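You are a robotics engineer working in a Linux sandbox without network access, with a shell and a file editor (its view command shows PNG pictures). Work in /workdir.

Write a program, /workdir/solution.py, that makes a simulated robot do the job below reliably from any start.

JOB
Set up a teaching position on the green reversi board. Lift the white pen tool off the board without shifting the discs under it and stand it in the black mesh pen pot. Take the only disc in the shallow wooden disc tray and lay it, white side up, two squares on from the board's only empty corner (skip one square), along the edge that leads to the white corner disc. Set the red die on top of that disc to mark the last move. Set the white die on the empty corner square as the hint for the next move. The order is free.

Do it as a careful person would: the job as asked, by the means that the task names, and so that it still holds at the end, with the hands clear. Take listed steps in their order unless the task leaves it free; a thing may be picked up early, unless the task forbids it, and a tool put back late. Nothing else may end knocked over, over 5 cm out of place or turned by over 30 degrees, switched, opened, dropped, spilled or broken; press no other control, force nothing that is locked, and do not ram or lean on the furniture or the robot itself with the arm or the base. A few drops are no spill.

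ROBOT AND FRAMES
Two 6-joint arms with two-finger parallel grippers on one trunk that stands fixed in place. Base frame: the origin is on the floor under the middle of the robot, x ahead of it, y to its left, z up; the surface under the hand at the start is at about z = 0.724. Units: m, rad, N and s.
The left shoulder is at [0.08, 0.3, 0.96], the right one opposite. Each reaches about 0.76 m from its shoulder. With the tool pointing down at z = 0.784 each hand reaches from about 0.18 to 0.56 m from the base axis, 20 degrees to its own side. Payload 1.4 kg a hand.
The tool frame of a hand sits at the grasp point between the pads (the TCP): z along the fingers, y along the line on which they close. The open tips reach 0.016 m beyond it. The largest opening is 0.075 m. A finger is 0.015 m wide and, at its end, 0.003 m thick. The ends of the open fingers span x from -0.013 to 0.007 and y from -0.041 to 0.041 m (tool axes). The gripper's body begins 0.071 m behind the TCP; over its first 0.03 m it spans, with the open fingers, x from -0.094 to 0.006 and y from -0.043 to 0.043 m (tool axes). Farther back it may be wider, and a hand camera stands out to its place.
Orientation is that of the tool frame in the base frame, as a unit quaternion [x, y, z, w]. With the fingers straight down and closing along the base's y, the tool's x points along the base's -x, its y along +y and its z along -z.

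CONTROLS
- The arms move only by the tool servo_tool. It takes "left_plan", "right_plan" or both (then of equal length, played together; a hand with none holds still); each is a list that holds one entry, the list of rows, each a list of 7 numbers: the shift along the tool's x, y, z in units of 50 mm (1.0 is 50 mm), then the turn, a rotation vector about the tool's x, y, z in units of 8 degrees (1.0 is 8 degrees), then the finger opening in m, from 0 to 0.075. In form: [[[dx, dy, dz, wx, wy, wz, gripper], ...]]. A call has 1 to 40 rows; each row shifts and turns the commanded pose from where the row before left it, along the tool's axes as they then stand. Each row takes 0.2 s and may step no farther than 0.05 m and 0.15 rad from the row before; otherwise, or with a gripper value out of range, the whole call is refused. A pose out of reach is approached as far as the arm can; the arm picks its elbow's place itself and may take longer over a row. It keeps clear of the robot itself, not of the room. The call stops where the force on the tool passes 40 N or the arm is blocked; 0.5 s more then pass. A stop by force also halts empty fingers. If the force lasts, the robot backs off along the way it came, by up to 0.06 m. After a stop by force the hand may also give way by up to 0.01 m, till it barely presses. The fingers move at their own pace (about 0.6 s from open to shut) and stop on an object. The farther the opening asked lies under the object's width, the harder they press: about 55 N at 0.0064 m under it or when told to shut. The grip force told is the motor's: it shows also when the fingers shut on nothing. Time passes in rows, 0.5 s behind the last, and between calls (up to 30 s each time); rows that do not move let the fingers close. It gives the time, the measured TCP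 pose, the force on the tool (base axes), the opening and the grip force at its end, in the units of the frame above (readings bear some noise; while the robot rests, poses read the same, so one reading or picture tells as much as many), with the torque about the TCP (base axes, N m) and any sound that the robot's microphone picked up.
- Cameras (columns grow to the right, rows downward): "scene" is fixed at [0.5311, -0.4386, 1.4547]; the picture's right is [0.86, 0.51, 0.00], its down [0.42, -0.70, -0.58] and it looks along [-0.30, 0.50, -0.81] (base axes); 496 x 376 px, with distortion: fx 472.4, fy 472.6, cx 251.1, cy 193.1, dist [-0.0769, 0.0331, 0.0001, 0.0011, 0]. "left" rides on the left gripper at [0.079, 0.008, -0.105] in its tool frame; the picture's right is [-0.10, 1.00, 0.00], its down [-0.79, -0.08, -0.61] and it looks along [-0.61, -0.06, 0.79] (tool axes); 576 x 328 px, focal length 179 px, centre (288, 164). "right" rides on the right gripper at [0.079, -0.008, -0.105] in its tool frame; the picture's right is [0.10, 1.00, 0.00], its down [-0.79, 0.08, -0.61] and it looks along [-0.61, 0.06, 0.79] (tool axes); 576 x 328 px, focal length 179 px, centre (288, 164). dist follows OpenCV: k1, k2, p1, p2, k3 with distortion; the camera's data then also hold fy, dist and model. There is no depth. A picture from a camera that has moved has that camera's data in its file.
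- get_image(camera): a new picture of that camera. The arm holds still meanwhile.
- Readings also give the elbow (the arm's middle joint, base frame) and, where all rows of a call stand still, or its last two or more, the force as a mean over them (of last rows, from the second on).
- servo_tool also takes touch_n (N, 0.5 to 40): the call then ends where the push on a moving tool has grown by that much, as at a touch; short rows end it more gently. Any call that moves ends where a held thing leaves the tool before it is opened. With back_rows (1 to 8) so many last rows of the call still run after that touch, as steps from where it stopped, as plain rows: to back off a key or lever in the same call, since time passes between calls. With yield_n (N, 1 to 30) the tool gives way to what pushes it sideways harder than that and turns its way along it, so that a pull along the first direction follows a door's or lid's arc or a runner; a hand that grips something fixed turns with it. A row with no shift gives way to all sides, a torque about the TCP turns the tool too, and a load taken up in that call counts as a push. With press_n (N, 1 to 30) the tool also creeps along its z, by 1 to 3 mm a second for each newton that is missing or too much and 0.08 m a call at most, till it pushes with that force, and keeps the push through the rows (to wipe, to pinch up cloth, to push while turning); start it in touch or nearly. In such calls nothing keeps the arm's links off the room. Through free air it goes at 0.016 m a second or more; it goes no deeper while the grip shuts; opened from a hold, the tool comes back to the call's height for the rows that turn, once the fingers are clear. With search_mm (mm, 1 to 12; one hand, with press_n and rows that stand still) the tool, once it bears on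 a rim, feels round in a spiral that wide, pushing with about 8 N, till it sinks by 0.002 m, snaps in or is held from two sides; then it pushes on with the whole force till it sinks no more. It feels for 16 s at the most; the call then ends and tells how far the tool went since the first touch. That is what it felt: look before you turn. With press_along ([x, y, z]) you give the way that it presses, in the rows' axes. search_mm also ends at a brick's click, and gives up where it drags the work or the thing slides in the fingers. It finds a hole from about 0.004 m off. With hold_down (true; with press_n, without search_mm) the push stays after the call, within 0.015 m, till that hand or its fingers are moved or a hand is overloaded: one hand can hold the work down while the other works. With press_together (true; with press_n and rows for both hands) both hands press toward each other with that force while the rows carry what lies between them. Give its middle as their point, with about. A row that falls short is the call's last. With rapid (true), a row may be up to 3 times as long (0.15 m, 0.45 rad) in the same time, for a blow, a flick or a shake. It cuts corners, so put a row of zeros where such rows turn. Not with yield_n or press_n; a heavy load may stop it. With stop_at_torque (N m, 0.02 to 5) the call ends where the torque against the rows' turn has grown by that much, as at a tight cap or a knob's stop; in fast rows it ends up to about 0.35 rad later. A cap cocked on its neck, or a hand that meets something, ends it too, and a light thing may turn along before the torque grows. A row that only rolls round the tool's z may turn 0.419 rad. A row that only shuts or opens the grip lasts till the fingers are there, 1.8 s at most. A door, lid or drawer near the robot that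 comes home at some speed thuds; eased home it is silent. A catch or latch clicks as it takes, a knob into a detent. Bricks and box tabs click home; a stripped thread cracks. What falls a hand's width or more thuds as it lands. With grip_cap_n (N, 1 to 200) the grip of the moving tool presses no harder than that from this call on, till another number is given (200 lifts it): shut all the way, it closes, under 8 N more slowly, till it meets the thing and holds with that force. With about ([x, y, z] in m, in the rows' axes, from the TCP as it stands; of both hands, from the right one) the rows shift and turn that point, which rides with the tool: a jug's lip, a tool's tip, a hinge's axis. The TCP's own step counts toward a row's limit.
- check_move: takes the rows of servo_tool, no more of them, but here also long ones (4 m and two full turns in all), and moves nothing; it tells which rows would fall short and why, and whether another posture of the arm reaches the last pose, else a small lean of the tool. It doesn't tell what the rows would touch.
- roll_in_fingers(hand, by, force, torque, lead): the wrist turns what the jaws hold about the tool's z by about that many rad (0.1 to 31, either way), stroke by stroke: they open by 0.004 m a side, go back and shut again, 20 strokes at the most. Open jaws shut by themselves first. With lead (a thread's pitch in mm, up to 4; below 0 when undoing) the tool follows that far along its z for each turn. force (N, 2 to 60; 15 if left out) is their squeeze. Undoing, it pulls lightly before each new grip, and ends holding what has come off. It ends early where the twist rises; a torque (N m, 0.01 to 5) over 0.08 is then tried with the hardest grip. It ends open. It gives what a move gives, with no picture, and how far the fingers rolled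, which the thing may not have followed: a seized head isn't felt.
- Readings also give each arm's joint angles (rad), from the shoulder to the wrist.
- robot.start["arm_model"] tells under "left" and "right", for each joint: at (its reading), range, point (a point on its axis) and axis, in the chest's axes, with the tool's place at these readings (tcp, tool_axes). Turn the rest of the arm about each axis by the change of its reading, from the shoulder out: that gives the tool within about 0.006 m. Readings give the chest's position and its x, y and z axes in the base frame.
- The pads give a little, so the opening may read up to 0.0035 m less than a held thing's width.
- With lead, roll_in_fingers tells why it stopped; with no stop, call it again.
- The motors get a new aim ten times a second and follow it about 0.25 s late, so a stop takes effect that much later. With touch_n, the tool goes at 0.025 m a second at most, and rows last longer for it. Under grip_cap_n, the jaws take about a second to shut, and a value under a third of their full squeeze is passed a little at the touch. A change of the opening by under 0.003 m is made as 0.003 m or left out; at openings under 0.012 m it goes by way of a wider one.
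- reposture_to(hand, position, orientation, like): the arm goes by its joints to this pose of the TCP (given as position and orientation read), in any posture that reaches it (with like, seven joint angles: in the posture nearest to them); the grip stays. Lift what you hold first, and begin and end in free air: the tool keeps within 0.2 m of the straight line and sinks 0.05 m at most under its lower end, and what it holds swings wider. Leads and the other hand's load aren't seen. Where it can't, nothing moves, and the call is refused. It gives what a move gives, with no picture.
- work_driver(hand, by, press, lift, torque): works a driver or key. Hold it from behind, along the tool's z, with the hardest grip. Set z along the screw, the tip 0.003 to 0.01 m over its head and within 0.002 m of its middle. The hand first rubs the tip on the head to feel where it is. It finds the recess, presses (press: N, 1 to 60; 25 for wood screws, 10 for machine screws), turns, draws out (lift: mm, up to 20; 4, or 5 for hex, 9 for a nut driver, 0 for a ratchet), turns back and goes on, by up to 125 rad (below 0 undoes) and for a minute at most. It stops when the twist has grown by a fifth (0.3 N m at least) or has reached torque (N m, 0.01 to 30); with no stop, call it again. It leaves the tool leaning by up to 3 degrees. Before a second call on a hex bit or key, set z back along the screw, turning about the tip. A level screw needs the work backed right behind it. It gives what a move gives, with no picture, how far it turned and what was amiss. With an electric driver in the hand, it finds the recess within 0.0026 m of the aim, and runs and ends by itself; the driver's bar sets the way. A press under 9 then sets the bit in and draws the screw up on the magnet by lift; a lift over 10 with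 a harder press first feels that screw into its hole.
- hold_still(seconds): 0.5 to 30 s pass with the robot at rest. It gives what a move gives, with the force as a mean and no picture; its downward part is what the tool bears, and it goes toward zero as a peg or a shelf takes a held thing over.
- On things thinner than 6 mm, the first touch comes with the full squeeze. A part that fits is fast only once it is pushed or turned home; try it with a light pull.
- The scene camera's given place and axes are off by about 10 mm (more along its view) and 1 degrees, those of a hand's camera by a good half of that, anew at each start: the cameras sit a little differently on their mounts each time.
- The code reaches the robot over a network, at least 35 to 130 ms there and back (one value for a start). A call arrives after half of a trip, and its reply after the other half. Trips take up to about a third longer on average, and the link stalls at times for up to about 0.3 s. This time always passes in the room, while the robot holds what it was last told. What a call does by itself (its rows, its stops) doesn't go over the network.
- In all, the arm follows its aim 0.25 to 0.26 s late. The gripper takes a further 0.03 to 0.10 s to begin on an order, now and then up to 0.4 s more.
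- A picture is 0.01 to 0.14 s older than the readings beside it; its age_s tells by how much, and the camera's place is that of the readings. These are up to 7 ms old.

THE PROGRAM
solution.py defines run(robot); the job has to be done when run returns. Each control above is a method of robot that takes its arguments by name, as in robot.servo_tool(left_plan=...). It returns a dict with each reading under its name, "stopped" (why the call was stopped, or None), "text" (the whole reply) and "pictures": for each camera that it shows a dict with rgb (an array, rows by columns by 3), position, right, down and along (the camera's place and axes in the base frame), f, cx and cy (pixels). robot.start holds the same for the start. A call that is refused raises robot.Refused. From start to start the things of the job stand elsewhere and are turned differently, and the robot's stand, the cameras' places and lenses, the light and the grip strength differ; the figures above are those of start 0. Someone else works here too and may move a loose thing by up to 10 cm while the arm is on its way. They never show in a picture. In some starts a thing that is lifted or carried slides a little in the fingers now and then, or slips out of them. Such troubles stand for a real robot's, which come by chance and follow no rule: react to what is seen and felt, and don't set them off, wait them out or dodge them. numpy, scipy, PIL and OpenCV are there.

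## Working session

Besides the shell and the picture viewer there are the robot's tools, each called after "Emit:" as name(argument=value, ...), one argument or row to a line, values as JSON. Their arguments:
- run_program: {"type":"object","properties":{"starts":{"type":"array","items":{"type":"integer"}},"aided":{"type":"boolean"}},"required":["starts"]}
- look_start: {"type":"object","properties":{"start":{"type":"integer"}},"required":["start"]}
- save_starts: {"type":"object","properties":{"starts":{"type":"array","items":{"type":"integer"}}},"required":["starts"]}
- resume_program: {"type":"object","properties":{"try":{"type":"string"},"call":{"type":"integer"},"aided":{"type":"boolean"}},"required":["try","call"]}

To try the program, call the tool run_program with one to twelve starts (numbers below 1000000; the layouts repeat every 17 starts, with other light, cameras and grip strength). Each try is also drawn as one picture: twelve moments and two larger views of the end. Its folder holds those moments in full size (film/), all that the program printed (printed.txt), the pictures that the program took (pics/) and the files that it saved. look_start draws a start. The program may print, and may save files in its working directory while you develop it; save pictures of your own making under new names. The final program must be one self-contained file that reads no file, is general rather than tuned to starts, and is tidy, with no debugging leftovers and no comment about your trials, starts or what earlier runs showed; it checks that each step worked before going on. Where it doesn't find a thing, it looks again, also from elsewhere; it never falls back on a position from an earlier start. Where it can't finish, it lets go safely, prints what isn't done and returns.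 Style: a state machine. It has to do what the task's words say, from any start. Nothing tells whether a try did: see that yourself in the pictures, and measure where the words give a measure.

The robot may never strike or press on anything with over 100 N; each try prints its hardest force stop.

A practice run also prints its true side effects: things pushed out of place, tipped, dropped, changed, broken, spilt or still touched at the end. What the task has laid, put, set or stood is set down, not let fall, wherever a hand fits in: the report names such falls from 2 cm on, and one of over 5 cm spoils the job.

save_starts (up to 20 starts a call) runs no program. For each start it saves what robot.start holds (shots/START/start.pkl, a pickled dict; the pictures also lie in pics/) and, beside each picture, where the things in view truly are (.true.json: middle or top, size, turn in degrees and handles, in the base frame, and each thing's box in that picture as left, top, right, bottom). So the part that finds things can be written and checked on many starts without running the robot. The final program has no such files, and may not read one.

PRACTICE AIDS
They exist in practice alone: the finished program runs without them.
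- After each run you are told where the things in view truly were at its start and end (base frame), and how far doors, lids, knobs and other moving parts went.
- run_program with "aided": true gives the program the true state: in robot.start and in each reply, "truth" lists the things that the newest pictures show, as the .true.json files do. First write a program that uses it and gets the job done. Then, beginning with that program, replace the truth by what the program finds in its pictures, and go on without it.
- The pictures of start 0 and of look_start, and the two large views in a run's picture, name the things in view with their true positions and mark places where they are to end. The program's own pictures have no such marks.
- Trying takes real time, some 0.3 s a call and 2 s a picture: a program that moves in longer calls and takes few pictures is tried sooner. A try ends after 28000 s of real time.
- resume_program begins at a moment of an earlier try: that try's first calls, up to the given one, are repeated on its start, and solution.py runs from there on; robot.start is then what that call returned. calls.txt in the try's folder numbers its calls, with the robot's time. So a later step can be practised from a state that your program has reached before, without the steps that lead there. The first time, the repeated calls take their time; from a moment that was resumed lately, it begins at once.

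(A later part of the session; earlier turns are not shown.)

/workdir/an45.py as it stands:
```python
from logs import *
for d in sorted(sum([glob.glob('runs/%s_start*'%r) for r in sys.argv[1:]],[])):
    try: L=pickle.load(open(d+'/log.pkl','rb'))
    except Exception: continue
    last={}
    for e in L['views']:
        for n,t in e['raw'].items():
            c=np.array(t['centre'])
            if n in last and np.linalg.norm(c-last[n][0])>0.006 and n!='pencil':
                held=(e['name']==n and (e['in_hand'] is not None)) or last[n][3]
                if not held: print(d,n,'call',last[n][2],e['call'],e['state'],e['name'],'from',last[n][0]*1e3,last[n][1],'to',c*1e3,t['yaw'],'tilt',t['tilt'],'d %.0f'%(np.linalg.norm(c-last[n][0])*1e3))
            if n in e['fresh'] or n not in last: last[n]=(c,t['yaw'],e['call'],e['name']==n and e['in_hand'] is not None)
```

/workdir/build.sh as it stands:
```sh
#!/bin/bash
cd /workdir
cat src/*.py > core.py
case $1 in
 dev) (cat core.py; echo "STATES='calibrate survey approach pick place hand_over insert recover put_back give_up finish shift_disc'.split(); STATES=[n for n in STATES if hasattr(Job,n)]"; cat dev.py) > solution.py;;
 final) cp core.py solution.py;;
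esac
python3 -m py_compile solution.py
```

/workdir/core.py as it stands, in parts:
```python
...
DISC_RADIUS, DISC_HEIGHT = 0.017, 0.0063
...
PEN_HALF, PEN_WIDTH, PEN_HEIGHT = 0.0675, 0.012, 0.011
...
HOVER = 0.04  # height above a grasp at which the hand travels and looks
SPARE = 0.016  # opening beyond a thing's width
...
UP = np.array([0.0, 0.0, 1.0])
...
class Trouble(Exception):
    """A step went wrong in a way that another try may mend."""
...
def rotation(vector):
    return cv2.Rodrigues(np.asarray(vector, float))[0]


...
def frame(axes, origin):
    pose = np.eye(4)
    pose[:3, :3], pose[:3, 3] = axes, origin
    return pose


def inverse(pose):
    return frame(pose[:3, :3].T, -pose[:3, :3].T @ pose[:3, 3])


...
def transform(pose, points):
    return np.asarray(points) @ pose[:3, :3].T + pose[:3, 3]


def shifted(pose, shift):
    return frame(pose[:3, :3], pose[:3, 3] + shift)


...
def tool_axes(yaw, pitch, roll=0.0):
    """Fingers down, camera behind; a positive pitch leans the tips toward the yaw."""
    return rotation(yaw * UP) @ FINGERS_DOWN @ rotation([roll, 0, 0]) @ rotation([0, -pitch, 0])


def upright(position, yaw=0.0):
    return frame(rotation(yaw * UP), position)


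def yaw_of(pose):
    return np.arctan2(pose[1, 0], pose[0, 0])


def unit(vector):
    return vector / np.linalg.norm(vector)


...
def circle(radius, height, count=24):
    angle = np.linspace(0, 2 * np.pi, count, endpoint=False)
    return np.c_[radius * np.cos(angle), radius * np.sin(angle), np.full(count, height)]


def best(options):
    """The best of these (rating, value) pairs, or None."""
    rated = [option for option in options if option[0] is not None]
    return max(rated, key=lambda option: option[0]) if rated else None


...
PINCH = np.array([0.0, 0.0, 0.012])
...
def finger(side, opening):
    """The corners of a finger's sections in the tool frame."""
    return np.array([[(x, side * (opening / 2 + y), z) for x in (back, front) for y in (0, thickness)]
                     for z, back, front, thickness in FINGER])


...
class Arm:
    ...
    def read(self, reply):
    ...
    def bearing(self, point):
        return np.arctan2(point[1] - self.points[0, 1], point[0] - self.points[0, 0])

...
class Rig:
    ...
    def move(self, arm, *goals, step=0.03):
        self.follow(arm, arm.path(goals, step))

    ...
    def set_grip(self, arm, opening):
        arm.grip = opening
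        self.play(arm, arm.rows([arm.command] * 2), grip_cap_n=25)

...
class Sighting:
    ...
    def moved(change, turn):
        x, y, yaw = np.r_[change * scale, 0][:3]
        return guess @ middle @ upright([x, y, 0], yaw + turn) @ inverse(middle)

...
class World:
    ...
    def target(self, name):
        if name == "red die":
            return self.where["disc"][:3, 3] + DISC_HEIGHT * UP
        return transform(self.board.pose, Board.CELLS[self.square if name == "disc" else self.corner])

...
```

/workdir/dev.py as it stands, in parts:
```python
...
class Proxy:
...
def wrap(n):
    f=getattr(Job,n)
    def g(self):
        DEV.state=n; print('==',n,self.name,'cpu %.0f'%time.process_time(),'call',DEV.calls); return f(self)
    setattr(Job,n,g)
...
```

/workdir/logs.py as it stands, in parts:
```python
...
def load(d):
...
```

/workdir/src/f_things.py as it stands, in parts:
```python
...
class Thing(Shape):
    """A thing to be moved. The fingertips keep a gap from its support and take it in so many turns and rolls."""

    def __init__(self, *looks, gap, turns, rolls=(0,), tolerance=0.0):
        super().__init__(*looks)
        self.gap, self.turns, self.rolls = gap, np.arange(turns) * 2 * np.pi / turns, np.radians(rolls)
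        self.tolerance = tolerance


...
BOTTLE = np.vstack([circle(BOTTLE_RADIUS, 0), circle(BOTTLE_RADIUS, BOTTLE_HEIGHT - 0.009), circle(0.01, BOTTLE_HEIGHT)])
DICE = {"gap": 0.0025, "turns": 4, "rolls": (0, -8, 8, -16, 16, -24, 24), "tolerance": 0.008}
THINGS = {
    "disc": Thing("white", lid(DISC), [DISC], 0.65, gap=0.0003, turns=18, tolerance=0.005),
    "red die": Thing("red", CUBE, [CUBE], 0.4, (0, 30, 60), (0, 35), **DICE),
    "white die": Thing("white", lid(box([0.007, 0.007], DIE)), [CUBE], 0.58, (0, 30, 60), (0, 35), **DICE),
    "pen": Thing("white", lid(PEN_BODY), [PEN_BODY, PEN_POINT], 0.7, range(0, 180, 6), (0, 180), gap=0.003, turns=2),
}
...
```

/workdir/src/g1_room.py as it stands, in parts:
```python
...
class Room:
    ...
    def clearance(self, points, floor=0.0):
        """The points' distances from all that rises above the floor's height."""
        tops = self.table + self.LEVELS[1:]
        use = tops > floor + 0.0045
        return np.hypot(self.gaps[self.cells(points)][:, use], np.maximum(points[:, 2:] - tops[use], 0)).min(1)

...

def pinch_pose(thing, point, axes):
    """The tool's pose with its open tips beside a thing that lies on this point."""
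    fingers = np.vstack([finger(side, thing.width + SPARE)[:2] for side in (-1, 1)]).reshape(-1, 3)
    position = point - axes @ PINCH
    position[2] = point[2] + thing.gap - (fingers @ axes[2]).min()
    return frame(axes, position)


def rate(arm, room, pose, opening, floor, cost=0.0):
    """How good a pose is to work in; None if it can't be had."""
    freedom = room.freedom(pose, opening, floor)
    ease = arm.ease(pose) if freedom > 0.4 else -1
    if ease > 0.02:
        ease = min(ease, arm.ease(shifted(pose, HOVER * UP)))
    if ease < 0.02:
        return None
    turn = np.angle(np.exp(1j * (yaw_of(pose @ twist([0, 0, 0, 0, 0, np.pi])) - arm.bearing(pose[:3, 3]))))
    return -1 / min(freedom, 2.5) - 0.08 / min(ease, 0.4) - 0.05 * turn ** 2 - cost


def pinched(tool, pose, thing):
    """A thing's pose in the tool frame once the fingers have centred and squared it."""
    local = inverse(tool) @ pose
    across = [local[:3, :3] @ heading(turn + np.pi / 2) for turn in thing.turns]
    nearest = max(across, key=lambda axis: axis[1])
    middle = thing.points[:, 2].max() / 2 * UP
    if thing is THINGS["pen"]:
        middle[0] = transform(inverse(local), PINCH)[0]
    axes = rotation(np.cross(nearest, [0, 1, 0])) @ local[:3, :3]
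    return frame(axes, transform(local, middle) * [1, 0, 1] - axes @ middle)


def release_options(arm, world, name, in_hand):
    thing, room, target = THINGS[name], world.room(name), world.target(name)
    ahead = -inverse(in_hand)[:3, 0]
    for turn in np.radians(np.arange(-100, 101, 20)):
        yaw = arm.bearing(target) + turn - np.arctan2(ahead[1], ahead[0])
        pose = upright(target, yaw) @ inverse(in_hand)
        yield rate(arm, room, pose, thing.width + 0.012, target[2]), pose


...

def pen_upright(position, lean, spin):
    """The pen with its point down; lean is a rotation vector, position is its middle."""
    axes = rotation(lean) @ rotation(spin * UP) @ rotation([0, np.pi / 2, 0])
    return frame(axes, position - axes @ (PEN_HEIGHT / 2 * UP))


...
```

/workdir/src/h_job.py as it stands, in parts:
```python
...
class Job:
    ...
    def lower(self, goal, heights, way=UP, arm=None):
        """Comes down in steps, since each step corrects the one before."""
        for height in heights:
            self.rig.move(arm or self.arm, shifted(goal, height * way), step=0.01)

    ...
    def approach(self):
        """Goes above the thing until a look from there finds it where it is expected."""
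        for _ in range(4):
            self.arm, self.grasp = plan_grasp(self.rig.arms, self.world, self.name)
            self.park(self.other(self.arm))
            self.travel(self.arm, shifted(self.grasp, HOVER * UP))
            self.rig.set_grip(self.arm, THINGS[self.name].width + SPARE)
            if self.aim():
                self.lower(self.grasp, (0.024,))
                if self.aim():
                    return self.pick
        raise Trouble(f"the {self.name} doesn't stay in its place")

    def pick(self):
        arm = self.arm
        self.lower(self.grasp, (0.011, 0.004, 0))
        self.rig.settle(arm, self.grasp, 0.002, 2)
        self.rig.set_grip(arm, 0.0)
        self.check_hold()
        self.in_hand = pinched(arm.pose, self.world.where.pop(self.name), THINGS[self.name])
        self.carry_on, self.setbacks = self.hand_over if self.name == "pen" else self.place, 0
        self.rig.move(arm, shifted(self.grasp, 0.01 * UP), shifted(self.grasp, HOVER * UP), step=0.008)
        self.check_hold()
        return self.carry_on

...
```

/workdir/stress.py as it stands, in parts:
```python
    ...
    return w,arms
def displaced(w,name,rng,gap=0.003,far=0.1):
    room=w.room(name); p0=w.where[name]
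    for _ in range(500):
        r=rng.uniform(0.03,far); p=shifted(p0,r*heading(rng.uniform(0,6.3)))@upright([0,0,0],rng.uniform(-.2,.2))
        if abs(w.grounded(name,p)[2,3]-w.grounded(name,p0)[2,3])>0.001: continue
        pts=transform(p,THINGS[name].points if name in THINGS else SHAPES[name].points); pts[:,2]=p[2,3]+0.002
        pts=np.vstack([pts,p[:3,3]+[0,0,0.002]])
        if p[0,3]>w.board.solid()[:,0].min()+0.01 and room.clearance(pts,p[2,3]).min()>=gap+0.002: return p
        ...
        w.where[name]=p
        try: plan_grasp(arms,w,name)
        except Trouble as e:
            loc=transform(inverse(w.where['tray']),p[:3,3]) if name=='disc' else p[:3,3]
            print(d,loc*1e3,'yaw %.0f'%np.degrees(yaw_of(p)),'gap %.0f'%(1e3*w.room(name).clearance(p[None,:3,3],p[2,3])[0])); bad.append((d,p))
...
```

View /workdir/v/m.png

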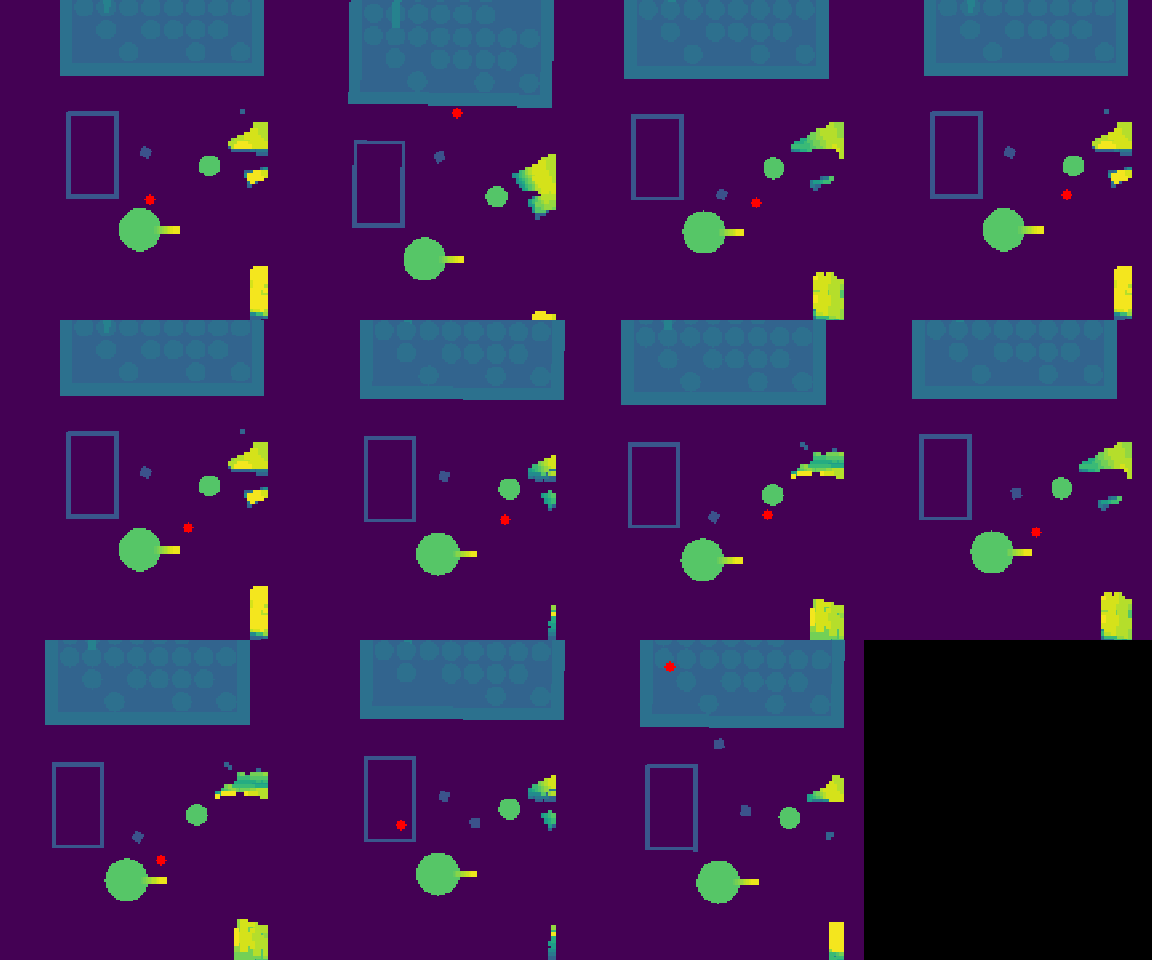

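```bash
cd /workdir && python3 - <<'E'
p='src/f_things.py'; s=open(p).read()
s=s.replace('''    """A thing to be moved. The fingertips keep a gap from its support and take it in so many turns and rolls."""

    def __init__(self, *looks, gap, turns, rolls=(0,), tolerance=0.0):
        super().__init__(*looks)
        self.gap, self.turns, self.rolls = gap, np.arange(turns) * 2 * np.pi / turns, np.radians(rolls)
        self.tolerance = tolerance
''','''    """A thing to be moved: the fingertips' gap from its support, and how near its target it has to end."""

    def __init__(self, *looks, gap, tolerance=0.0):
        super().__init__(*looks)
        self.gap, self.tolerance = gap, tolerance
''')
s=s.replace('''DICE = {"gap": 0.0025, "turns": 4, "rolls": (0, -8, 8, -16, 16, -24, 24), "tolerance": 0.008}
''','')
s=s.replace("gap=0.0003, turns=18, tolerance=0.005","gap=0.0003, tolerance=0.005")
s=s.replace("**DICE","gap=0.0025, tolerance=0.008").replace("gap=0.003, turns=2","gap=0.003")
open(p,'w').write(s)

p='src/g1_room.py'; s=open(p).read()
a=s.index("def pinch_pose"); b=s.index("def rate(")
s=s[:a]+'''def tips_at(point, axes, opening):
    """The tool's pose with its fingertips round a point and their lowest corner level with it."""
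    fingers = np.vstack([finger(side, opening)[:2] for side in (-1, 1)]).reshape(-1, 3)
    position = point - axes @ PINCH
    position[2] = point[2] - (fingers @ axes[2]).min()
    return frame(axes, position)


'''+s[b:]
a=s.index("def pinched"); b=s.index("def release_options")
s=s[:a]+'''def pinched(tool, pose, thing):
    """A thing's pose in the tool frame once the pads have centred it and laid themselves flat on it."""
    local = inverse(tool) @ pose
    axes, middle, long = local[:3, :3], thing.height / 2 * UP, thing is THINGS["pen"]
    if long:
        middle[0] = transform(inverse(local), PINCH)[0]
    for column in (2, 0) if long else (2,):
        axes = rotation(np.cross(axes[:, column], unit(axes[:, column] * [1, 0, 1]))) @ axes
    return frame(axes, transform(local, middle) * [1, 0, 1] - axes @ middle)


'''+s[b:]
a=s.index("def release_options"); b=s.index("def pen_upright")
s=s[:a]+'''def release_options(arm, room, target, thing, in_hand):
    ahead = -inverse(in_hand)[:3, 0]
    for turn in np.radians(np.arange(-100, 101, 20)):
        yaw = arm.bearing(target) + turn - np.arctan2(ahead[1], ahead[0])
        pose = upright(target, yaw) @ inverse(in_hand)
        yield rate(arm, room, pose, thing.width + 0.012, target[2]), pose


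def plan_release(arm, world, name, in_hand):
    choice = best(release_options(arm, world.room(name), world.target(name), THINGS[name], in_hand))
    if choice is None:
        raise Trouble(f"the {name}'s place is out of reach")
    return choice[1]


def grasp_options(arms, world, name, pitches, turns, rolls=(0,), lifts=(0,)):
    """For each arm and pitch, the best grasp from which the thing can also be set down level."""
    thing, room, pose = THINGS[name], world.room(name), world.where[name]
    opening = thing.width + SPARE
    for arm, pitch in itertools.product(arms, np.radians(pitches)):
        takes = []
        for turn, roll, lift in itertools.product(np.radians(turns), np.radians(rolls), lifts):
            axes = tool_axes(yaw_of(pose) + turn, pitch, roll)
            grasp = tips_at(pose[:3, 3] + (thing.gap + lift) * UP, axes, opening)
            cost = 2 * abs(roll) + 100 * lift + 0.6 * (name != "disc") * abs(np.sin(2 * turn))
            takes.append((rate(arm, room, grasp, opening, pose[2, 3] + lift, cost), grasp))
        take = best(takes)
        leave = take and best(release_options(arm, room, world.target(name), thing, pinched(take[1], pose, thing)))
        if leave:
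            yield take[0] + leave[0] - 2 * (pitch - 0.3) ** 2, (arm, take[1])


def pen_grasp_options(arm, world):
    """Grasps just ahead of the pen's middle, with the hand's back toward its point."""
    room, pose, opening = world.room("pen"), world.where["pen"], PEN_WIDTH + SPARE
    for pitch, skew in itertools.product(np.radians([5, 12, 20, 28, -3]), np.radians([0, -15, 15])):
        axes = tool_axes(yaw_of(pose) + np.pi + skew, pitch)
        grasp = tips_at(transform(pose, [0.012, 0, THINGS["pen"].gap]), axes, opening)
        yield rate(arm, room, grasp, opening, pose[2, 3], abs(pitch - 0.08) + 8 * abs(skew)), (arm, grasp)


def plan_grasp(arms, world, name):
    """The arm and the tool's pose that take a thing best, or None. Odd grasps are tried where plain ones are poor."""
    pitches, rolls = (6, 14, 20, 26, 32, 38), range(-24, 25, 8)
    if name == "pen":
        choice = best(pen_grasp_options(arms["right"], world))
    elif name == "disc":
        choice = best(grasp_options(arms.values(), world, name, pitches, range(0, 360, 20)))
    else:
        choice = best(grasp_options(arms.values(), world, name, pitches, range(0, 360, 90), rolls))
        if choice is None or choice[0] < -3.2:
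            choice = best(grasp_options(arms.values(), world, name, (0, *pitches, 46), range(0, 360, 15), rolls,
                                        (0, DISC_HEIGHT)))
    return choice and choice[1]


def plan_slide(arms, world, name):
    """The arm, the pose of its shut fingers on top of a thing, and the shift that draws it into the open; or None."""
    room, pose = world.room(name), world.where[name]
    top = pose[:3, 3] + THINGS[name].height * UP
    shifts = circle(0.02, 0)
    shift = shifts[np.argmax(sum(room.clearance(pose[:3, 3] + share * shifts, pose[2, 3]) for share in (0.5, 1)))]
    options = []
    for arm, turn, pitch in itertools.product(arms.values(), np.radians(range(-80, 81, 20)), (0.05, 0.25, 0.45)):
        touch = tips_at(top, tool_axes(arm.bearing(top) + turn, pitch), 0)
        ratings = [rate(arm, room, each, 0, top[2], pitch / 2) for each in (touch, shifted(touch, shift))]
        options.append((None if None in ratings else sum(ratings), (arm, touch, shift)))
    choice = best(options)
    return choice and choice[1]


'''+s[b:]
open(p,'w').write(s)

p='src/h_job.py'; s=open(p).read()
s=s.replace('''            self.arm, self.grasp = plan_grasp(self.rig.arms, self.world, self.name)
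''','''            plan = plan_grasp(self.rig.arms, self.world, self.name)
            if plan is None and self.name != "pen":
                plan = plan_slide(self.rig.arms, self.world, self.name)
            if plan is None:
                raise Trouble(f"the {self.name} is out of reach")
            self.arm, self.grasp, *shift = plan
''')
s=s.replace('''                    return self.pick
''','''                    return functools.partial(self.slide, *shift) if shift else self.pick
''')
s=s.replace('''    def pick(self):
''','''    def slide(self, shift):
        """Draws a thing that leaves the fingers no room into the open, pressing lightly on its top."""
        arm = self.arm
        self.rig.set_grip(arm, 0.0)
        self.lower(self.grasp, (0.011, 0.004, -0.002))
        self.rig.move(arm, shifted(self.grasp, shift - 0.002 * UP), step=0.003)
        self.rig.move(arm, shifted(self.grasp, shift + HOVER * UP), step=0.008)
        self.rig.set_grip(arm, THINGS[self.name].width + SPARE)
        return self.survey

    def pick(self):
''')
open(p,'w').write(s)
p='build.sh'; s=open(p).read().replace('shift_disc','slide'); open(p,'w').write(s)
p='dev.py'; s=open(p).read().replace("def g(self):","def g(self,*a):").replace("return f(self)","return f(self,*a)"); open(p,'w').write(s)
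p='stress.py'; s=open(p).read()
s=s.replace("""        try: plan_grasp(arms,w,name)
        except Trouble as e:
""","""        if plan_grasp(arms,w,name) is None:
            print('slide' if name!='pen' and plan_slide(arms,w,name) else 'NONE',end=' ')
""")
open(p,'w').write(s)
E
./build.sh dev
(python3 stress.py disc 72 > s1.txt; python3 stress.py pen 72 > s4.txt; python3 stress.py "white die" 108 > s3.txt) & (python3 stress.py "red die" 108 > s2.txt); wait; cat s1.txt s2.txt s3.txt s4.txt
```

```text
slide runs/012_start3 [ 49.4 -21.4   5.5] yaw -5 gap 21
disc 1 of 72 0.7 s each
red die 0 of 108 1.3 s each
NONE runs/014_start116 [606.  212.3 724.3] yaw 1 gap 19
white die 1 of 108 1.2 s each
pen 0 of 72 0.1 s each
```

Emit:
run_program(
  starts=[110,118],
  aided=true,
)

```text
start 110: the program ran to its end; ended at 379 s after 203 calls; force stops 0; side effects: none; picture: runs/015_start110/film.png
truly, at the start (base frame, m): pen tool middle [0.419, -0.211, 0.76], turned -90.0 degrees; pen pot top [0.48, 0.29, 0.728], turned -90.0 degrees; reversi disc middle [0.39, 0.15, 0.733], turned -90.0 degrees; board square a six top [0.457, -0.043, 0.748], turned -90.0 degrees; dice middle [0.559, 0.058, 0.732], turned 116.0 degrees; dice middle [0.511, 0.206, 0.732], turned -166.0 degrees; board square a eight top [0.373, -0.043, 0.748], turned -90.0 degrees; reversi disc middle [0.372, -0.129, 0.751], turned 78.0 degrees; reversi disc middle [0.415, -0.083, 0.751], turned 179.0 degrees; reversi disc middle [0.413, -0.126, 0.751], turned -70.0 degrees; reversi disc middle [0.371, -0.168, 0.751], turned -171.0 degrees; reversi disc middle [0.414, -0.17, 0.751], turned 41.0 degrees; reversi disc middle [0.457, -0.126, 0.751], turned 142.0 degrees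; reversi disc middle [0.374, -0.21, 0.751], turned -60.0 degrees; reversi disc middle [0.415, -0.209, 0.751], turned 115.0 degrees; reversi disc middle [0.461, -0.168, 0.751], turned -144.0 degrees
truly, at the end (base frame, m): pen tool middle [0.453, 0.309, 0.785], turned 123.0 degrees; pen pot top [0.449, 0.31, 0.728], turned -82.0 degrees; reversi disc middle [0.457, -0.045, 0.751], turned -56.0 degrees; board square a six top [0.457, -0.043, 0.748], turned -90.0 degrees; dice middle [0.455, -0.044, 0.762], turned 137.0 degrees; dice middle [0.371, -0.042, 0.756], turned -170.0 degrees; board square a eight top [0.373, -0.043, 0.748], turned -90.0 degrees; reversi disc middle [0.375, -0.339, 0.751], turned 88.0 degrees; reversi disc middle [0.374, -0.294, 0.751], turned 51.0 degrees; reversi disc middle [0.416, -0.339, 0.751], turned -77.0 degrees; reversi disc middle [0.371, -0.253, 0.751], turned -23.0 degrees; reversi disc middle [0.415, -0.297, 0.751], turned 14.0 degrees; pencil middle [0.464, 0.297, 0.802], turned -71.0 degrees; pen pot middle [0.449, 0.31, 0.773], turned -82.0 degrees; reversi disc middle [0.46, -0.337, 0.751], turned -114.0 degrees; reversi disc middle [0.417, -0.251, 0.751], turned -134.0 degrees
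Trouble: the disc isn't where it was.
The position is set up.

start 118: the program ran to its end; ended at 390 s after 196 calls; force stops 0; side effects: pen pot tipped; pen pot was pushed out of place; pot pencil was pushed out of place; picture: runs/015_start118/film.png
truly, at the start (base frame, m): pen tool middle [0.419, -0.261, 0.76], turned -90.0 degrees; pen pot top [0.48, 0.24, 0.728], turned -90.0 degrees; reversi disc middle [0.39, 0.1, 0.733], turned -90.0 degrees; board square a six top [0.457, -0.093, 0.748], turned -90.0 degrees; dice middle [0.554, 0.083, 0.732], turned -1.0 degrees; dice middle [0.513, -0.014, 0.732], turned 160.0 degrees; board square a eight top [0.373, -0.093, 0.748], turned -90.0 degrees; reversi disc middle [0.372, -0.179, 0.751], turned 78.0 degrees; reversi disc middle [0.415, -0.133, 0.751], turned 179.0 degrees; reversi disc middle [0.371, -0.218, 0.751], turned -171.0 degrees; reversi disc middle [0.413, -0.177, 0.751], turned -70.0 degrees; disc tray middle [0.39, 0.1, 0.733], turned -90.0 degrees; reversi disc middle [0.414, -0.22, 0.751], turned 41.0 degrees; reversi disc middle [0.374, -0.26, 0.751], turned -60.0 degrees; reversi disc middle [0.457, -0.176, 0.751], turned 142.0 degrees; reversi disc middle [0.415, -0.259, 0.751], turned 115.0 degrees
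truly, at the end (base frame, m): pen tool middle [0.48, 0.304, 0.735], turned -18.0 degrees; pen pot top [0.416, 0.197, 0.764], turned -46.0 degrees; reversi disc middle [0.456, -0.095, 0.751], turned -93.0 degrees; board square a six top [0.457, -0.093, 0.748], turned -90.0 degrees; dice middle [0.457, -0.097, 0.762], turned -45.0 degrees; dice middle [0.374, -0.095, 0.756], turned 69.0 degrees; board square a eight top [0.373, -0.093, 0.748], turned -90.0 degrees; reversi disc middle [0.375, -0.389, 0.751], turned 88.0 degrees; reversi disc middle [0.373, -0.344, 0.751], turned 51.0 degrees; reversi disc middle [0.371, -0.303, 0.751], turned -23.0 degrees; reversi disc middle [0.374, -0.26, 0.751], turned -60.0 degrees; reversi disc middle [0.416, -0.39, 0.751], turned -77.0 degrees; reversi disc middle [0.415, -0.347, 0.751], turned 14.0 degrees; reversi disc middle [0.417, -0.301, 0.751], turned -134.0 degrees; reversi disc middle [0.371, -0.218, 0.751], turned -171.0 degrees; reversi disc middle [0.415, -0.259, 0.751], turned 115.0 degrees
truly, parts that move: tablet power key slides from 0 (shut) to 1 (open) mm: -0 at the start, -0 to -0 on the way, -0 at the end
Trouble: the disc isn't where it was.
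Trouble: the pen is out of reach.
The position is set up.
```

```bash
cd /workdir && python3 an45.py 015; grep -n "== slide" -A9 runs/015_start110/trace.txt | cut -c1-200; echo; sed -n '/== insert/,$p' runs/015_start110/trace.txt | cut -c1-220 | head -24; echo ======; sed -n '/== approach pen/,$p' runs/015_start118/trace.txt | cut -c1-240
```

```text
runs/015_start110 disc call 41 45 approach disc from [390. 150. 733.] -90.0 to [373. 101. 733.] -92.0 tilt 0 d 52
runs/015_start110 disc call 59 68 survey disc from [373. 101. 733.] -92.0 to [381. 105. 733.] -92.0 tilt 0 d 9
runs/015_start110 pot call 129 141 survey pen from [480. 290. 773.] -90.0 to [449. 310. 773.] -82.0 tilt 0 d 37
runs/015_start118 disc call 37 40 approach disc from [390. 100. 733.] -90.0 to [389. 152. 733.] -98.0 tilt 0 d 52
runs/015_start118 pot call 159 171 survey pen from [480. 240. 773.] -90.0 to [448. 228. 764.] -46.0 tilt 90 d 35
runs/015_start118 tray call 132 173 survey pen from [390. 100. 733.] -90.0 to [385.  95. 733.] -88.0 tilt 0 d 7
70:== slide disc cpu 11 call 59
71-   [61] t134 left 2 rows to [356.6  84.6 753.7] err [ 2.5 -1.   2.2] F [-0.6  0.1  1.4] open 0.0
72-   [62] t135 left 1 rows to [353.   87.4 744.7] err [-1.5  1.2  0.3] F [-0.2 -0.7  2. ] open 0.0
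73-   [63] t136 left 1 rows to [354.1  86.4 741.6] err [0.2 1.  3.2] F [-1.2  2.2  3.8] open 0.0
74-   [64] t139 left 7 rows to [362.3  91.7 741. ] err [-4.3 -5.6  2.9] F [-4.5  1.5  5.1] open 0.0
75-   [65] t141 left 6 rows to [367.1  96.2 775.2] err [-0.4 -2.7 -4.8] F [ 0.5  0.2 -1.9] open 0.0
76-== survey disc cpu 11 call 66
77-   [67] t146 left 14 rows to [260.8 383.8 973.8] err [-2.  -1.5  1.3] F [-2.9 -1.2 -2.1] open 50.2
78-   [68] look scene fit True
79-   [69] t150 left 8 rows to [391.  319.3 950.1] err [ 1.1  0.2 -2.5] F [-4.6 -0.1 -1.9] open 50.2

== insert pen cpu 18 call 126
   [127] t258 left 21 rows to [425.9 299.  969.6] err [-0.5  2.9  0.7] F [-3.2 -1.8 -2.1] open 10.6
   [128] look scene fit True true in tool [14.9  0.1 56.8] tilt 87 held [13.3  7.2 56.5]
   [129] look left fit True true in tool [14.5  0.7 57.1] tilt 87 held [13.3  7.2 56.5]
   [129] fit pot q 0.90 moved [1.5 1.9 0. ]
   [129] fit pot q 0.90 moved [0. 0. 0.]
   [130] t260 left 3 rows to [431.5 299.6 950.8] err [1.9 0.1 1.4] F [ 0.  -0.2  1.1] open 10.6
   [132] t263 left 4 rows to [433.5 298.5 934.8] err [-0.8 -0.7 15.4] F [1.7 1.6 9.5] open 10.6
   [134] t266 left 6 rows to [436.1 290.9 871.7] err [-4.8 -6.8 -8.6] F [-0.2 -0.7 -1. ] open 10.6
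   [136] t269 left 3 rows to [449.9 297.9 860.8] err [4.6 3.5 8. ] F [-0.5  0.3  1.5] open 10.6
   [137] t271 left 3 rows to [447.5 298.7 838.9] err [0.1 1.1 0.3] F [-1.  -0.5  1.1] open 10.6
   [139] t274 left 8 rows to [448.  298.6 906.3] err [ 1.  -0.1 -1.1] F [ 0.  -0.3 -0.9] open 41.5
== survey pen cpu 19 call 139
   [140] t278 left 12 rows to [262.1 383.6 975.8] err [-0.7 -1.6  3.2] F [ 1.2 -0.3  0.2] open 41.5
   [141] look scene fit True
   [142] t281 left 8 rows to [389.6 320.5 950.5] err [-0.4  1.6 -2.2] F [-3.2  0.6 -0.3] open 41.5
   [143] look left fit True
   [144] t284 left 8 rows to [416.6 169.4 949.3] err [-1.4  0.1 -2.8] F [-2.5  0.5 -0.2] open 41.5
   [145] look left fit True
   [146] t286 left 7 rows to [295.1 106.6 955. ] err [4.5 0.8 2.9] F [ 4.  -1.8  1. ] open 41.5
   [147] look left fit True
   [147] recognise 4 tray e[-0.2  0.8  0. ] pot e[-0.9  1.   0. ] bottle [590.7 153.5 712.4] red die e[ 0.8 -0.3  0. ] pen ? disc e[-0.2  0.3  0.5] white die e[ 0.3 -1.3  0. ] end 0.81 off [167.8, 185.6, 1.7]
== approach disc cpu 20 call 147
   [148] t293 left 18 rows to [363.1  93.2 777.2] err [-0.2  1.1  1.4] F [ 0.2 -0.6  0.7] open 41.5
======
== approach pen cpu 21 call 132
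   [133] t254 left 14 rows to [262.9 386.  962. ] err [-0.8  1.9 -5.1] F [-2.5 -1.9 -1.2] open 28.4
   [134] t259 right 17 rows to [ 442.2 -283.1  792.3] err [-1.8  0.6 -5.2] F [-3.8 -1.1  0.5] open 46.2
   [136] look right fit False true in tool [-8.1 -4.  49.7] tilt 0
   [136] fit pen q 0.95 moved [-1.8 -0.3  0.1]
   [137] t262 right 2 rows to [ 445.4 -281.   784.2] err [ 1.7 -1.7  3.2] F [ 0.  -0.7  1.2] open 28.2
   [138] look right fit False true in tool [-7.5 -0.6 41.8] tilt 0
   [138] fit pen q 0.95 moved [ 1.3  0.3 -0. ]
== pick pen cpu 22 call 138
   [139] t263 right 2 rows to [ 443.4 -281.6  767.7] err [-0.2 -2.  -0.2] F [0.1 0.8 1.5] open 28.2
   [140] t264 right 1 rows to [ 441.9 -281.4  760. ] err [-1.9  0.4 -1. ] F [0.  0.  0.5] open 28.2
   [141] t266 right 1 rows to [ 441.6 -281.5  756.7] err [-2.2 -0.9 -0.3] F [-3.4 -0.5  0.3] open 28.2
   [142] t267 right 1 rows to [ 444.9 -280.6  756.9] err [ 1.2 -0.3 -0. ] F [-1.6 -0.8  1.5] open 28.2
   [144] t270 right 6 rows to [ 443.2 -280.6  795.5] err [-0.3 -0.2 -1.1] F [-0.3 -0.2 -2.5] open 11.9
== hand_over pen cpu 22 call 144
   [145] t277 right 23 rows to [339.3  46.9 836.3] err [-1.5 -2.5 -1.1] F [-1.9 -2.7  1.4] open 11.9
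   [146] t278 right 1 rows to [340.3  50.5 837. ] err [ 0.5  0.5 -0.4] F [-3.  -2.1  2.7] open 11.9
   [148] t283 left 15 rows to [334.8 111.5 954.4] err [-1.8  0.3 -0.8] F [-2.4  1.  -1.4] open 42.3
   [149] t285 left 3 rows to [336.8  99.5 934. ] err [ 1.4 -1.3  1.9] F [0.1 1.2 0.9] open 42.3
   [150] t286 left 3 rows to [335.9  94.8 912.8] err [ 0.2  0.8 -0.2] F [-0.1  0.5  1.1] open 42.3
   [151] t288 left 2 rows to [336.2  89.8 902.9] err [ 0.5 -0.8 -0.7] F [-0.1  1.2  1.7] open 42.3
   [152] t289 left 1 rows to [335.1  88.9 899.8] err [-0.5  0.1  0.8] F [1.1 0.8 2.2] open 42.3
   [155] t294 right 5 rows to [341.1  -2.1 857. ] err [1.1 1.5 1.9] F [ 1.8  2.8 -1.9] open 41.8
   [156] t301 right 27 rows to [ 261.3 -386.6  963.6] err [-1.5 -1.2 -3.4] F [-0.6  2.3 -1.7] open 41.8
== insert pen cpu 22 call 156
   [157] t305 left 15 rows to [525.4 251.5 962.8] err [-0.8 -1.1  0.7] F [-4.8 -0.2 -2. ] open 10.6
   [158] look scene fit True true in tool [16.9  2.3 58. ] tilt 90 held [28.9 -1.7 47.8]
   [159] look left fit True true in tool [16.3  1.  58.4] tilt 90 held [28.9 -1.7 47.8]
   [159] fit pot q 0.97 moved [ 4.5 -3.2  0. ]
   [159] fit pot q 0.97 moved [ 0.3 -0.1  0. ]
   [160] t307 left 3 rows to [523.5 255.4 944.7] err [0.4 0.6 2.7] F [4.6 0.3 0.8] open 10.6
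   [161] t309 left 4 rows to [519.6 255.8 914.4] err [1.1 0.8 1.6] F [ 1.6 -0.1  0.7] open 10.6
   [163] t312 left 5 rows to [533.4 257.  888.4] err [21.3  2.1 14.8] F [2.3 0.7 5.4] open 10.4
   [164] t314 left 6 rows to [510.7 256.1 842.5] err [ 2.9 -0.1 -3.1] F [-0.6 -0.2  1. ] open 10.6
   [165] t315 left 2 rows to [506.5 255.2 834.1] err [1.2 1.1 2.3] F [ 0.9 -0.5  0.9] open 10.6
   [167] t319 left 8 rows to [502.9 251.9 901.8] err [-0.8 -0.7  0.9] F [-0.5  0.6 -1.4] open 41.6
== survey pen cpu 23 call 167
   [168] t323 left 12 rows to [263.1 386.  967.7] err [-0.4  1.6  0.4] F [ 0.7 -0.4 -0.8] open 41.6
   [169] look scene fit True
   [170] t326 left 8 rows to [388.7 319.4 946.6] err [-1.5  0.7 -0.8] F [-4.   0.2 -1.1] open 41.6
   [171] look left fit True
   [172] t328 left 9 rows to [446.7 157.2 946.4] err [ 0.4 -1.8 -0.8] F [-4.1  2.3 -1. ] open 41.6
   [173] look left fit True
   [174] t332 left 10 rows to [290.2 106.2 949. ] err [-0.1  0.3  2.1] F [ 3.  -2.8  1.2] open 41.6
   [175] look left fit False
   [175] recognise 4 tray e[-0.7  0.6  0. ] pot ? bottle [634.  114.8 707.2] red die e[0.4 0.  0.3] pen e[-6.8  4.2  0. ] disc e[ 1. -0.  0.] white die e[ 1.5 -0.6  0. ] end 0.13 off [2.0, 2.0, 3.6]
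   [176] t337 left 13 rows to [264.1 384.8 963.8] err [ 0.3  0.6 -3.3] F [-2.3 -1.9 -1.8] open 41.6
   [177] t342 right 19 rows to [301.8  33.1 948.5] err [0.2 0.5 1.2] F [-2.7 -5.5 -2.7] open 41.8
   [178] look right fit True
   [178] recognise 5 tray e[-0.6  0.5  0. ] pot ? bottle [634.  114.7 707.2] red die e[0.6 0.2 0.3] pen e[-4.7  3.9  0. ] disc e[ 1. -0.  0.] white die e[ 1.3 -0.2  0. ] end 0.13 off [2.0, 1.9, 3.2]
   [179] t347 right 11 rows to [ 365.2 -169.8  947.7] err [ 1.  -0.1  1.1] F [2.4 1.2 0.5] open 41.8
   [180] look right fit True
   [180] recognise 6 tray e[-0.6  0.5  0. ] pot ? bottle [634.  114.7 707.2] red die e[0.6 0.2 0.3] pen e[-4.6  4.1  0. ] disc e[ 0.8  0.2 -0. ] white die e[ 1.2 -0.2  0. ] end 0.13 off [1.8, 2.1, 3.2]
   [181] t352 right 8 rows to [ 448.7 -301.   944.6] err [-2.6 -1.3 -3.1] F [-5.6  1.3 -1.9] open 41.8
   [182] look right fit True
   [182] recognise 7 tray e[-0.8  0.5  0. ] pot ? bottle [633.7 114.9 707.2] red die e[0.5 0.3 0.3] pen e[4.7 0.9 0. ] disc e[0.7 0.2 0. ] white die e[1. 0. 0.] end 0.13 off [1.8, 2.1, 2.8]
   [183] t358 right 11 rows to [ 264.7 -386.2  970.7] err [ 1.8 -0.1  3.6] F [2.5 0.3 1.6] open 41.8
   [184] t361 left 11 rows to [438.7 459.6 949.5] err [ 0.6 -0.7  2.1] F [-4.3 -3.1 -1.3] open 41.6
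   [185] look left fit False
   [185] recognise 8 tray e[-0.8  0.5  0. ] pot ? bottle [633.5 114.7 707.2] red die e[0.5 0.3 0.3] pen e[4.5 0.2 0. ] disc e[0.7 0.2 0. ] white die e[1. 0. 0.] end 0.13 off [1.8, 2.1, 2.8]
   [186] t368 left 21 rows to [291.5 -60.5 947.4] err [-3.6  1.2  0.2] F [-2.9  4.7 -3.1] open 41.6
   [187] look left fit True
   [187] recognise 9 tray e[-0.8  0.3  0. ] pot e[ 230.2 -136.4    7. ] bottle [633.6 114.7 707.2] red die e[0.5 0.3 0.3] pen e[4.5 0.2 0. ] disc e[0.7 0.2 0. ] white die e[ 1.1 -0.2  0. ] end 0.22 off [1.8, 2.1, 3.0]
== approach pen cpu 38 call 187
Trouble: the pen is out of reach.
== recover pen cpu 38 call 187
== survey pen cpu 38 call 187
   [188] t376 left 19 rows to [262.7 383.9 964.4] err [-0.7 -0.4 -2.8] F [-2.9  0.5 -1.6] open 41.6
   [189] look scene fit True
   [190] t380 left 8 rows to [393.  318.8 948.7] err [ 2.8 -0.   1.2] F [-3.1  0.5 -1.4] open 41.6
   [191] look left fit True
   [192] t382 left 9 rows to [444.1 157.6 946.5] err [-2.3 -1.4 -0.6] F [-4.4  1.1 -2.6] open 41.6
   [193] look left fit True
   [194] t386 left 10 rows to [291.  106.7 949.6] err [0.6 0.7 2.6] F [ 3.  -2.   1.5] open 41.6
   [195] look left fit False
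   [195] recognise 4 tray e[-0.8  0.5  0. ] pot e[ 232.  -133.7    7. ] bottle [634.2 114.7 707.2] red die e[ 0.7 -0.3  0.3] pen e[4.5 0.2 0. ] disc e[ 0.6 -0.3  0. ] white die e[ 1.1 -0.6  0. ] end 0.40 off [2.3, 2.3, 3.4]
== finish pen cpu 40 call 195
   [196] t390 left 13 rows to [263.8 384.8 963.3] err [ 0.   0.7 -3.9] F [-2.8 -1.4 -2.4] open 41.6
The position is set up.
```

View /workdir/runs/015_start118/film.png

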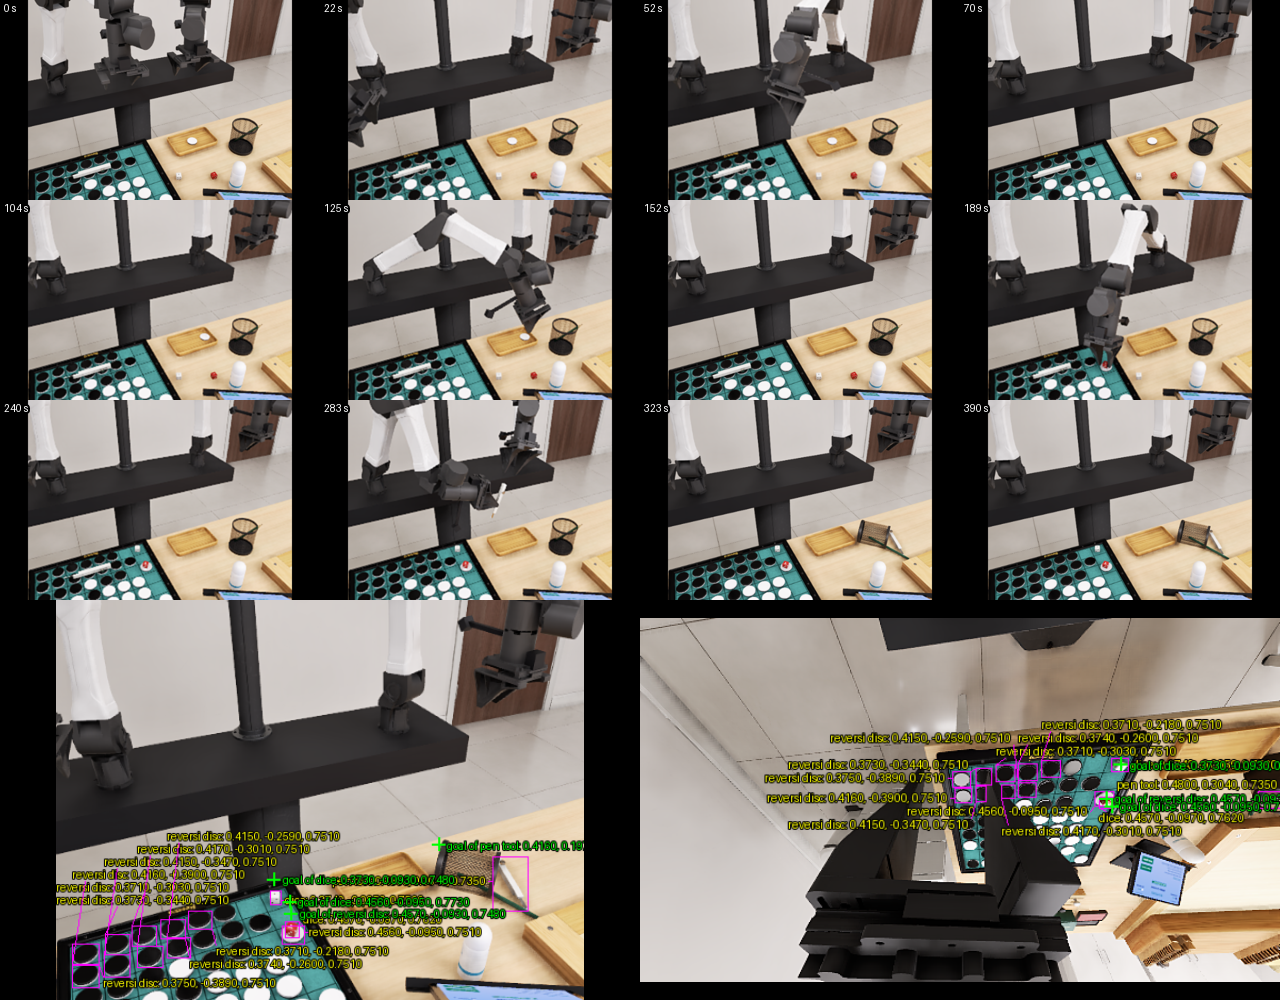

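```bash
cd /workdir && cat > an47.py <<'E'
from logs import *
for d in sorted(sum([glob.glob('runs/%s_start*'%r) for r in sys.argv[1:]],[])):
    L=pickle.load(open(d+'/log.pkl','rb')); out={}
    for e in L['views']:
        n=e['name']
        if e['in_hand'] is not None and n in e['fresh'] and e['camera']==e['arm'] and e['state'] in('place','insert'):
            tool=e['tools'][e['arm']][0]; h=tool@e['in_hand']
            est=transform(h,[0,0,THINGS[n].height/2]); err=(e['centres'][n]-est)@tool[:3,:3]*1e3
            tilt=e['raw'][n]['tilt']
            s='%s t%d'%(np.round(err).astype(int),tilt)
            if n=='pen': s+=' (%d) yaw %d (%d)'%(np.degrees(np.arcsin(abs(h[2,0]))),e['raw'][n]['yaw'],np.degrees(yaw_of(h)))
            if e['fitted'] or n not in out: out[n]=s+('' if e['fitted'] else '?')
    print(d[5:],' | '.join('%s %s'%(k[:3],v) for k,v in out.items()))
E
python3 an47.py 011 012 014 015
```

```text
011_start100 dis [0 0 0] t0 | red [-2  0 -1] t0 | whi [-3  0  1] t0 | pen [-2  0  3] t89 (81) yaw -5 (-2)
011_start101 dis [ 0  0 -1] t1 | red [0 0 1] t2 | whi [ 0  0 -1] t1 | pen [-4  1 -3] t91 (80) yaw 2 (3)
011_start102 dis [1 0 0] t0 | red [ 1  0 -1] t0 | whi [-1  0 -1] t1 | pen [-4  0  4] t91 (80) yaw 4 (3)
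011_start103 dis [ 0 -1  0] t0 | red [-2 -1 -1] t1 | whi [-2 -1 -1] t2 | pen [ 0 -1  2] t91 (81) yaw 3 (4)
011_start104 dis [0 0 0] t0 | red [-1  0 -1] t0 | whi [0 0 0] t1 | pen [1 0 0] t84 (80) yaw -7 (-7)?
011_start105 dis [0 0 0] t0 | red [-2  0  0] t1 | whi [ 0 -1 -1] t0 | pen [-2 -2  3] t94 (80) yaw -3 (-2)
011_start106 dis [0 0 0] t0 | red [ 0  0 -1] t0 | whi [ 0  0 -1] t0 | pen [-2  0  3] t89 (81) yaw -6 (-4)
011_start107 dis [-1  0  1] t0 | red [ 0 -1  0] t0 | whi [0 0 0] t0 | pen [-2 -1  2] t91 (81) yaw 3 (3)
011_start108 dis [0 0 1] t0 | red [ 0  0 -1] t1 | whi [1 0 0] t0 | pen [-4  0  1] t91 (81) yaw 7 (6)
011_start109 dis [-2  0  0] t0 | red [-1  0  0] t0 | whi [-1 -1 -1] t0 | pen [-1  0  1] t89 (80) yaw -5 (-2)
011_start110 
011_start115 dis [1 0 0] t0 | red [1 0 2] t0 | whi [-1  0  0] t0 | pen [-1  0  2] t89 (81) yaw -5 (-3)
012_start0 dis [ 1 -1 -1] t0 | red [ 2 -1 -1] t0 | whi [ 3 -1 -1] t1 | pen [-4  0  7] t91 (80) yaw 178 (177)
012_start100 dis [ 1  0 -1] t0 | red [ 0  0 -1] t1 | whi [ 1  1 -1] t0 | pen [-1 -1  1] t84 (81) yaw -9 (-7)?
012_start3 dis [-2  0  1] t0 | red [ 1  0 -1] t1 | whi [0 1 1] t0 | pen [-4  1  1] t89 (81) yaw -4 (-4)?
014_start111 dis [0 0 0] t0 | red [ 0  0 -1] t0 | whi [ 1 -1 -1] t1 | pen [-4  0  1] t89 (80) yaw -177 (-178)
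014_start112 dis [0 0 0] t0 | red [ 0  0 -1] t1 | whi [ 1 -1 -4] t0 | pen [-4  0  3] t89 (81) yaw -6 (-3)
014_start113 dis [ 0  0 -1] t0 | red [ 4  0 -1] t0 | whi [ 1  0 -1] t1 | pen [-2  1  3] t89 (81) yaw -177 (-176)
014_start114 dis [0 0 1] t1 | red [0 0 4] t1 | whi [1 0 0] t0 | pen [-4  0  4] t90 (81) yaw -2 (0)
014_start116 dis [-2  0  1] t0 | red [-1  0 -1] t1 | whi [-1  0  1] t0 | pen [-3 -1  0] t90 (80) yaw 0 (2)
014_start117 dis [1 0 1] t0 | red [ 1 -1 -1] t0 | whi [ 1  0 -2] t1 | pen [-2 -1  1] t90 (81) yaw 0 (3)
014_start118 
014_start119 dis [1 0 0] t0 | red [ 1  0 -1] t0 | whi [ 1  1 -2] t1 | pen [-5  1  3] t91 (80) yaw 4 (5)
014_start120 dis [1 0 1] t1 | red [ 0 -1 -1] t1 | whi [ 0  0 -3] t1 | pen [-1 -1  3] t91 (81) yaw 2 (2)
014_start121 dis [-1  0 -1] t0 | red [ 1  0 -3] t1 | whi [ 0  0 -1] t0 | pen [-3  0  1] t89 (80) yaw -173 (-176)
014_start122 dis [0 0 1] t0 | red [ 1  0 -2] t0 | whi [3 0 5] t4 | pen [0 0 4] t91 (81) yaw 3 (1)
014_start123 dis [0 0 0] t0 | red [-2 -1 -2] t1 | whi [ 1  0 -1] t1 | pen [-1  1  1] t89 (81) yaw -4 (-4)
015_start110 whi [ 2  0 -3] t2 | pen [ 1 -6  1] t87 (81) yaw -139 (-3) | dis [-1  0  0] t0 | red [ 2  0 -2] t0
015_start118 dis [ 2  0 -2] t0 | red [ 0  0 -1] t1 | whi [ 0  0 -1] t1 | pen [-13   3  11] t90 (80) yaw -14 (-176)
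```

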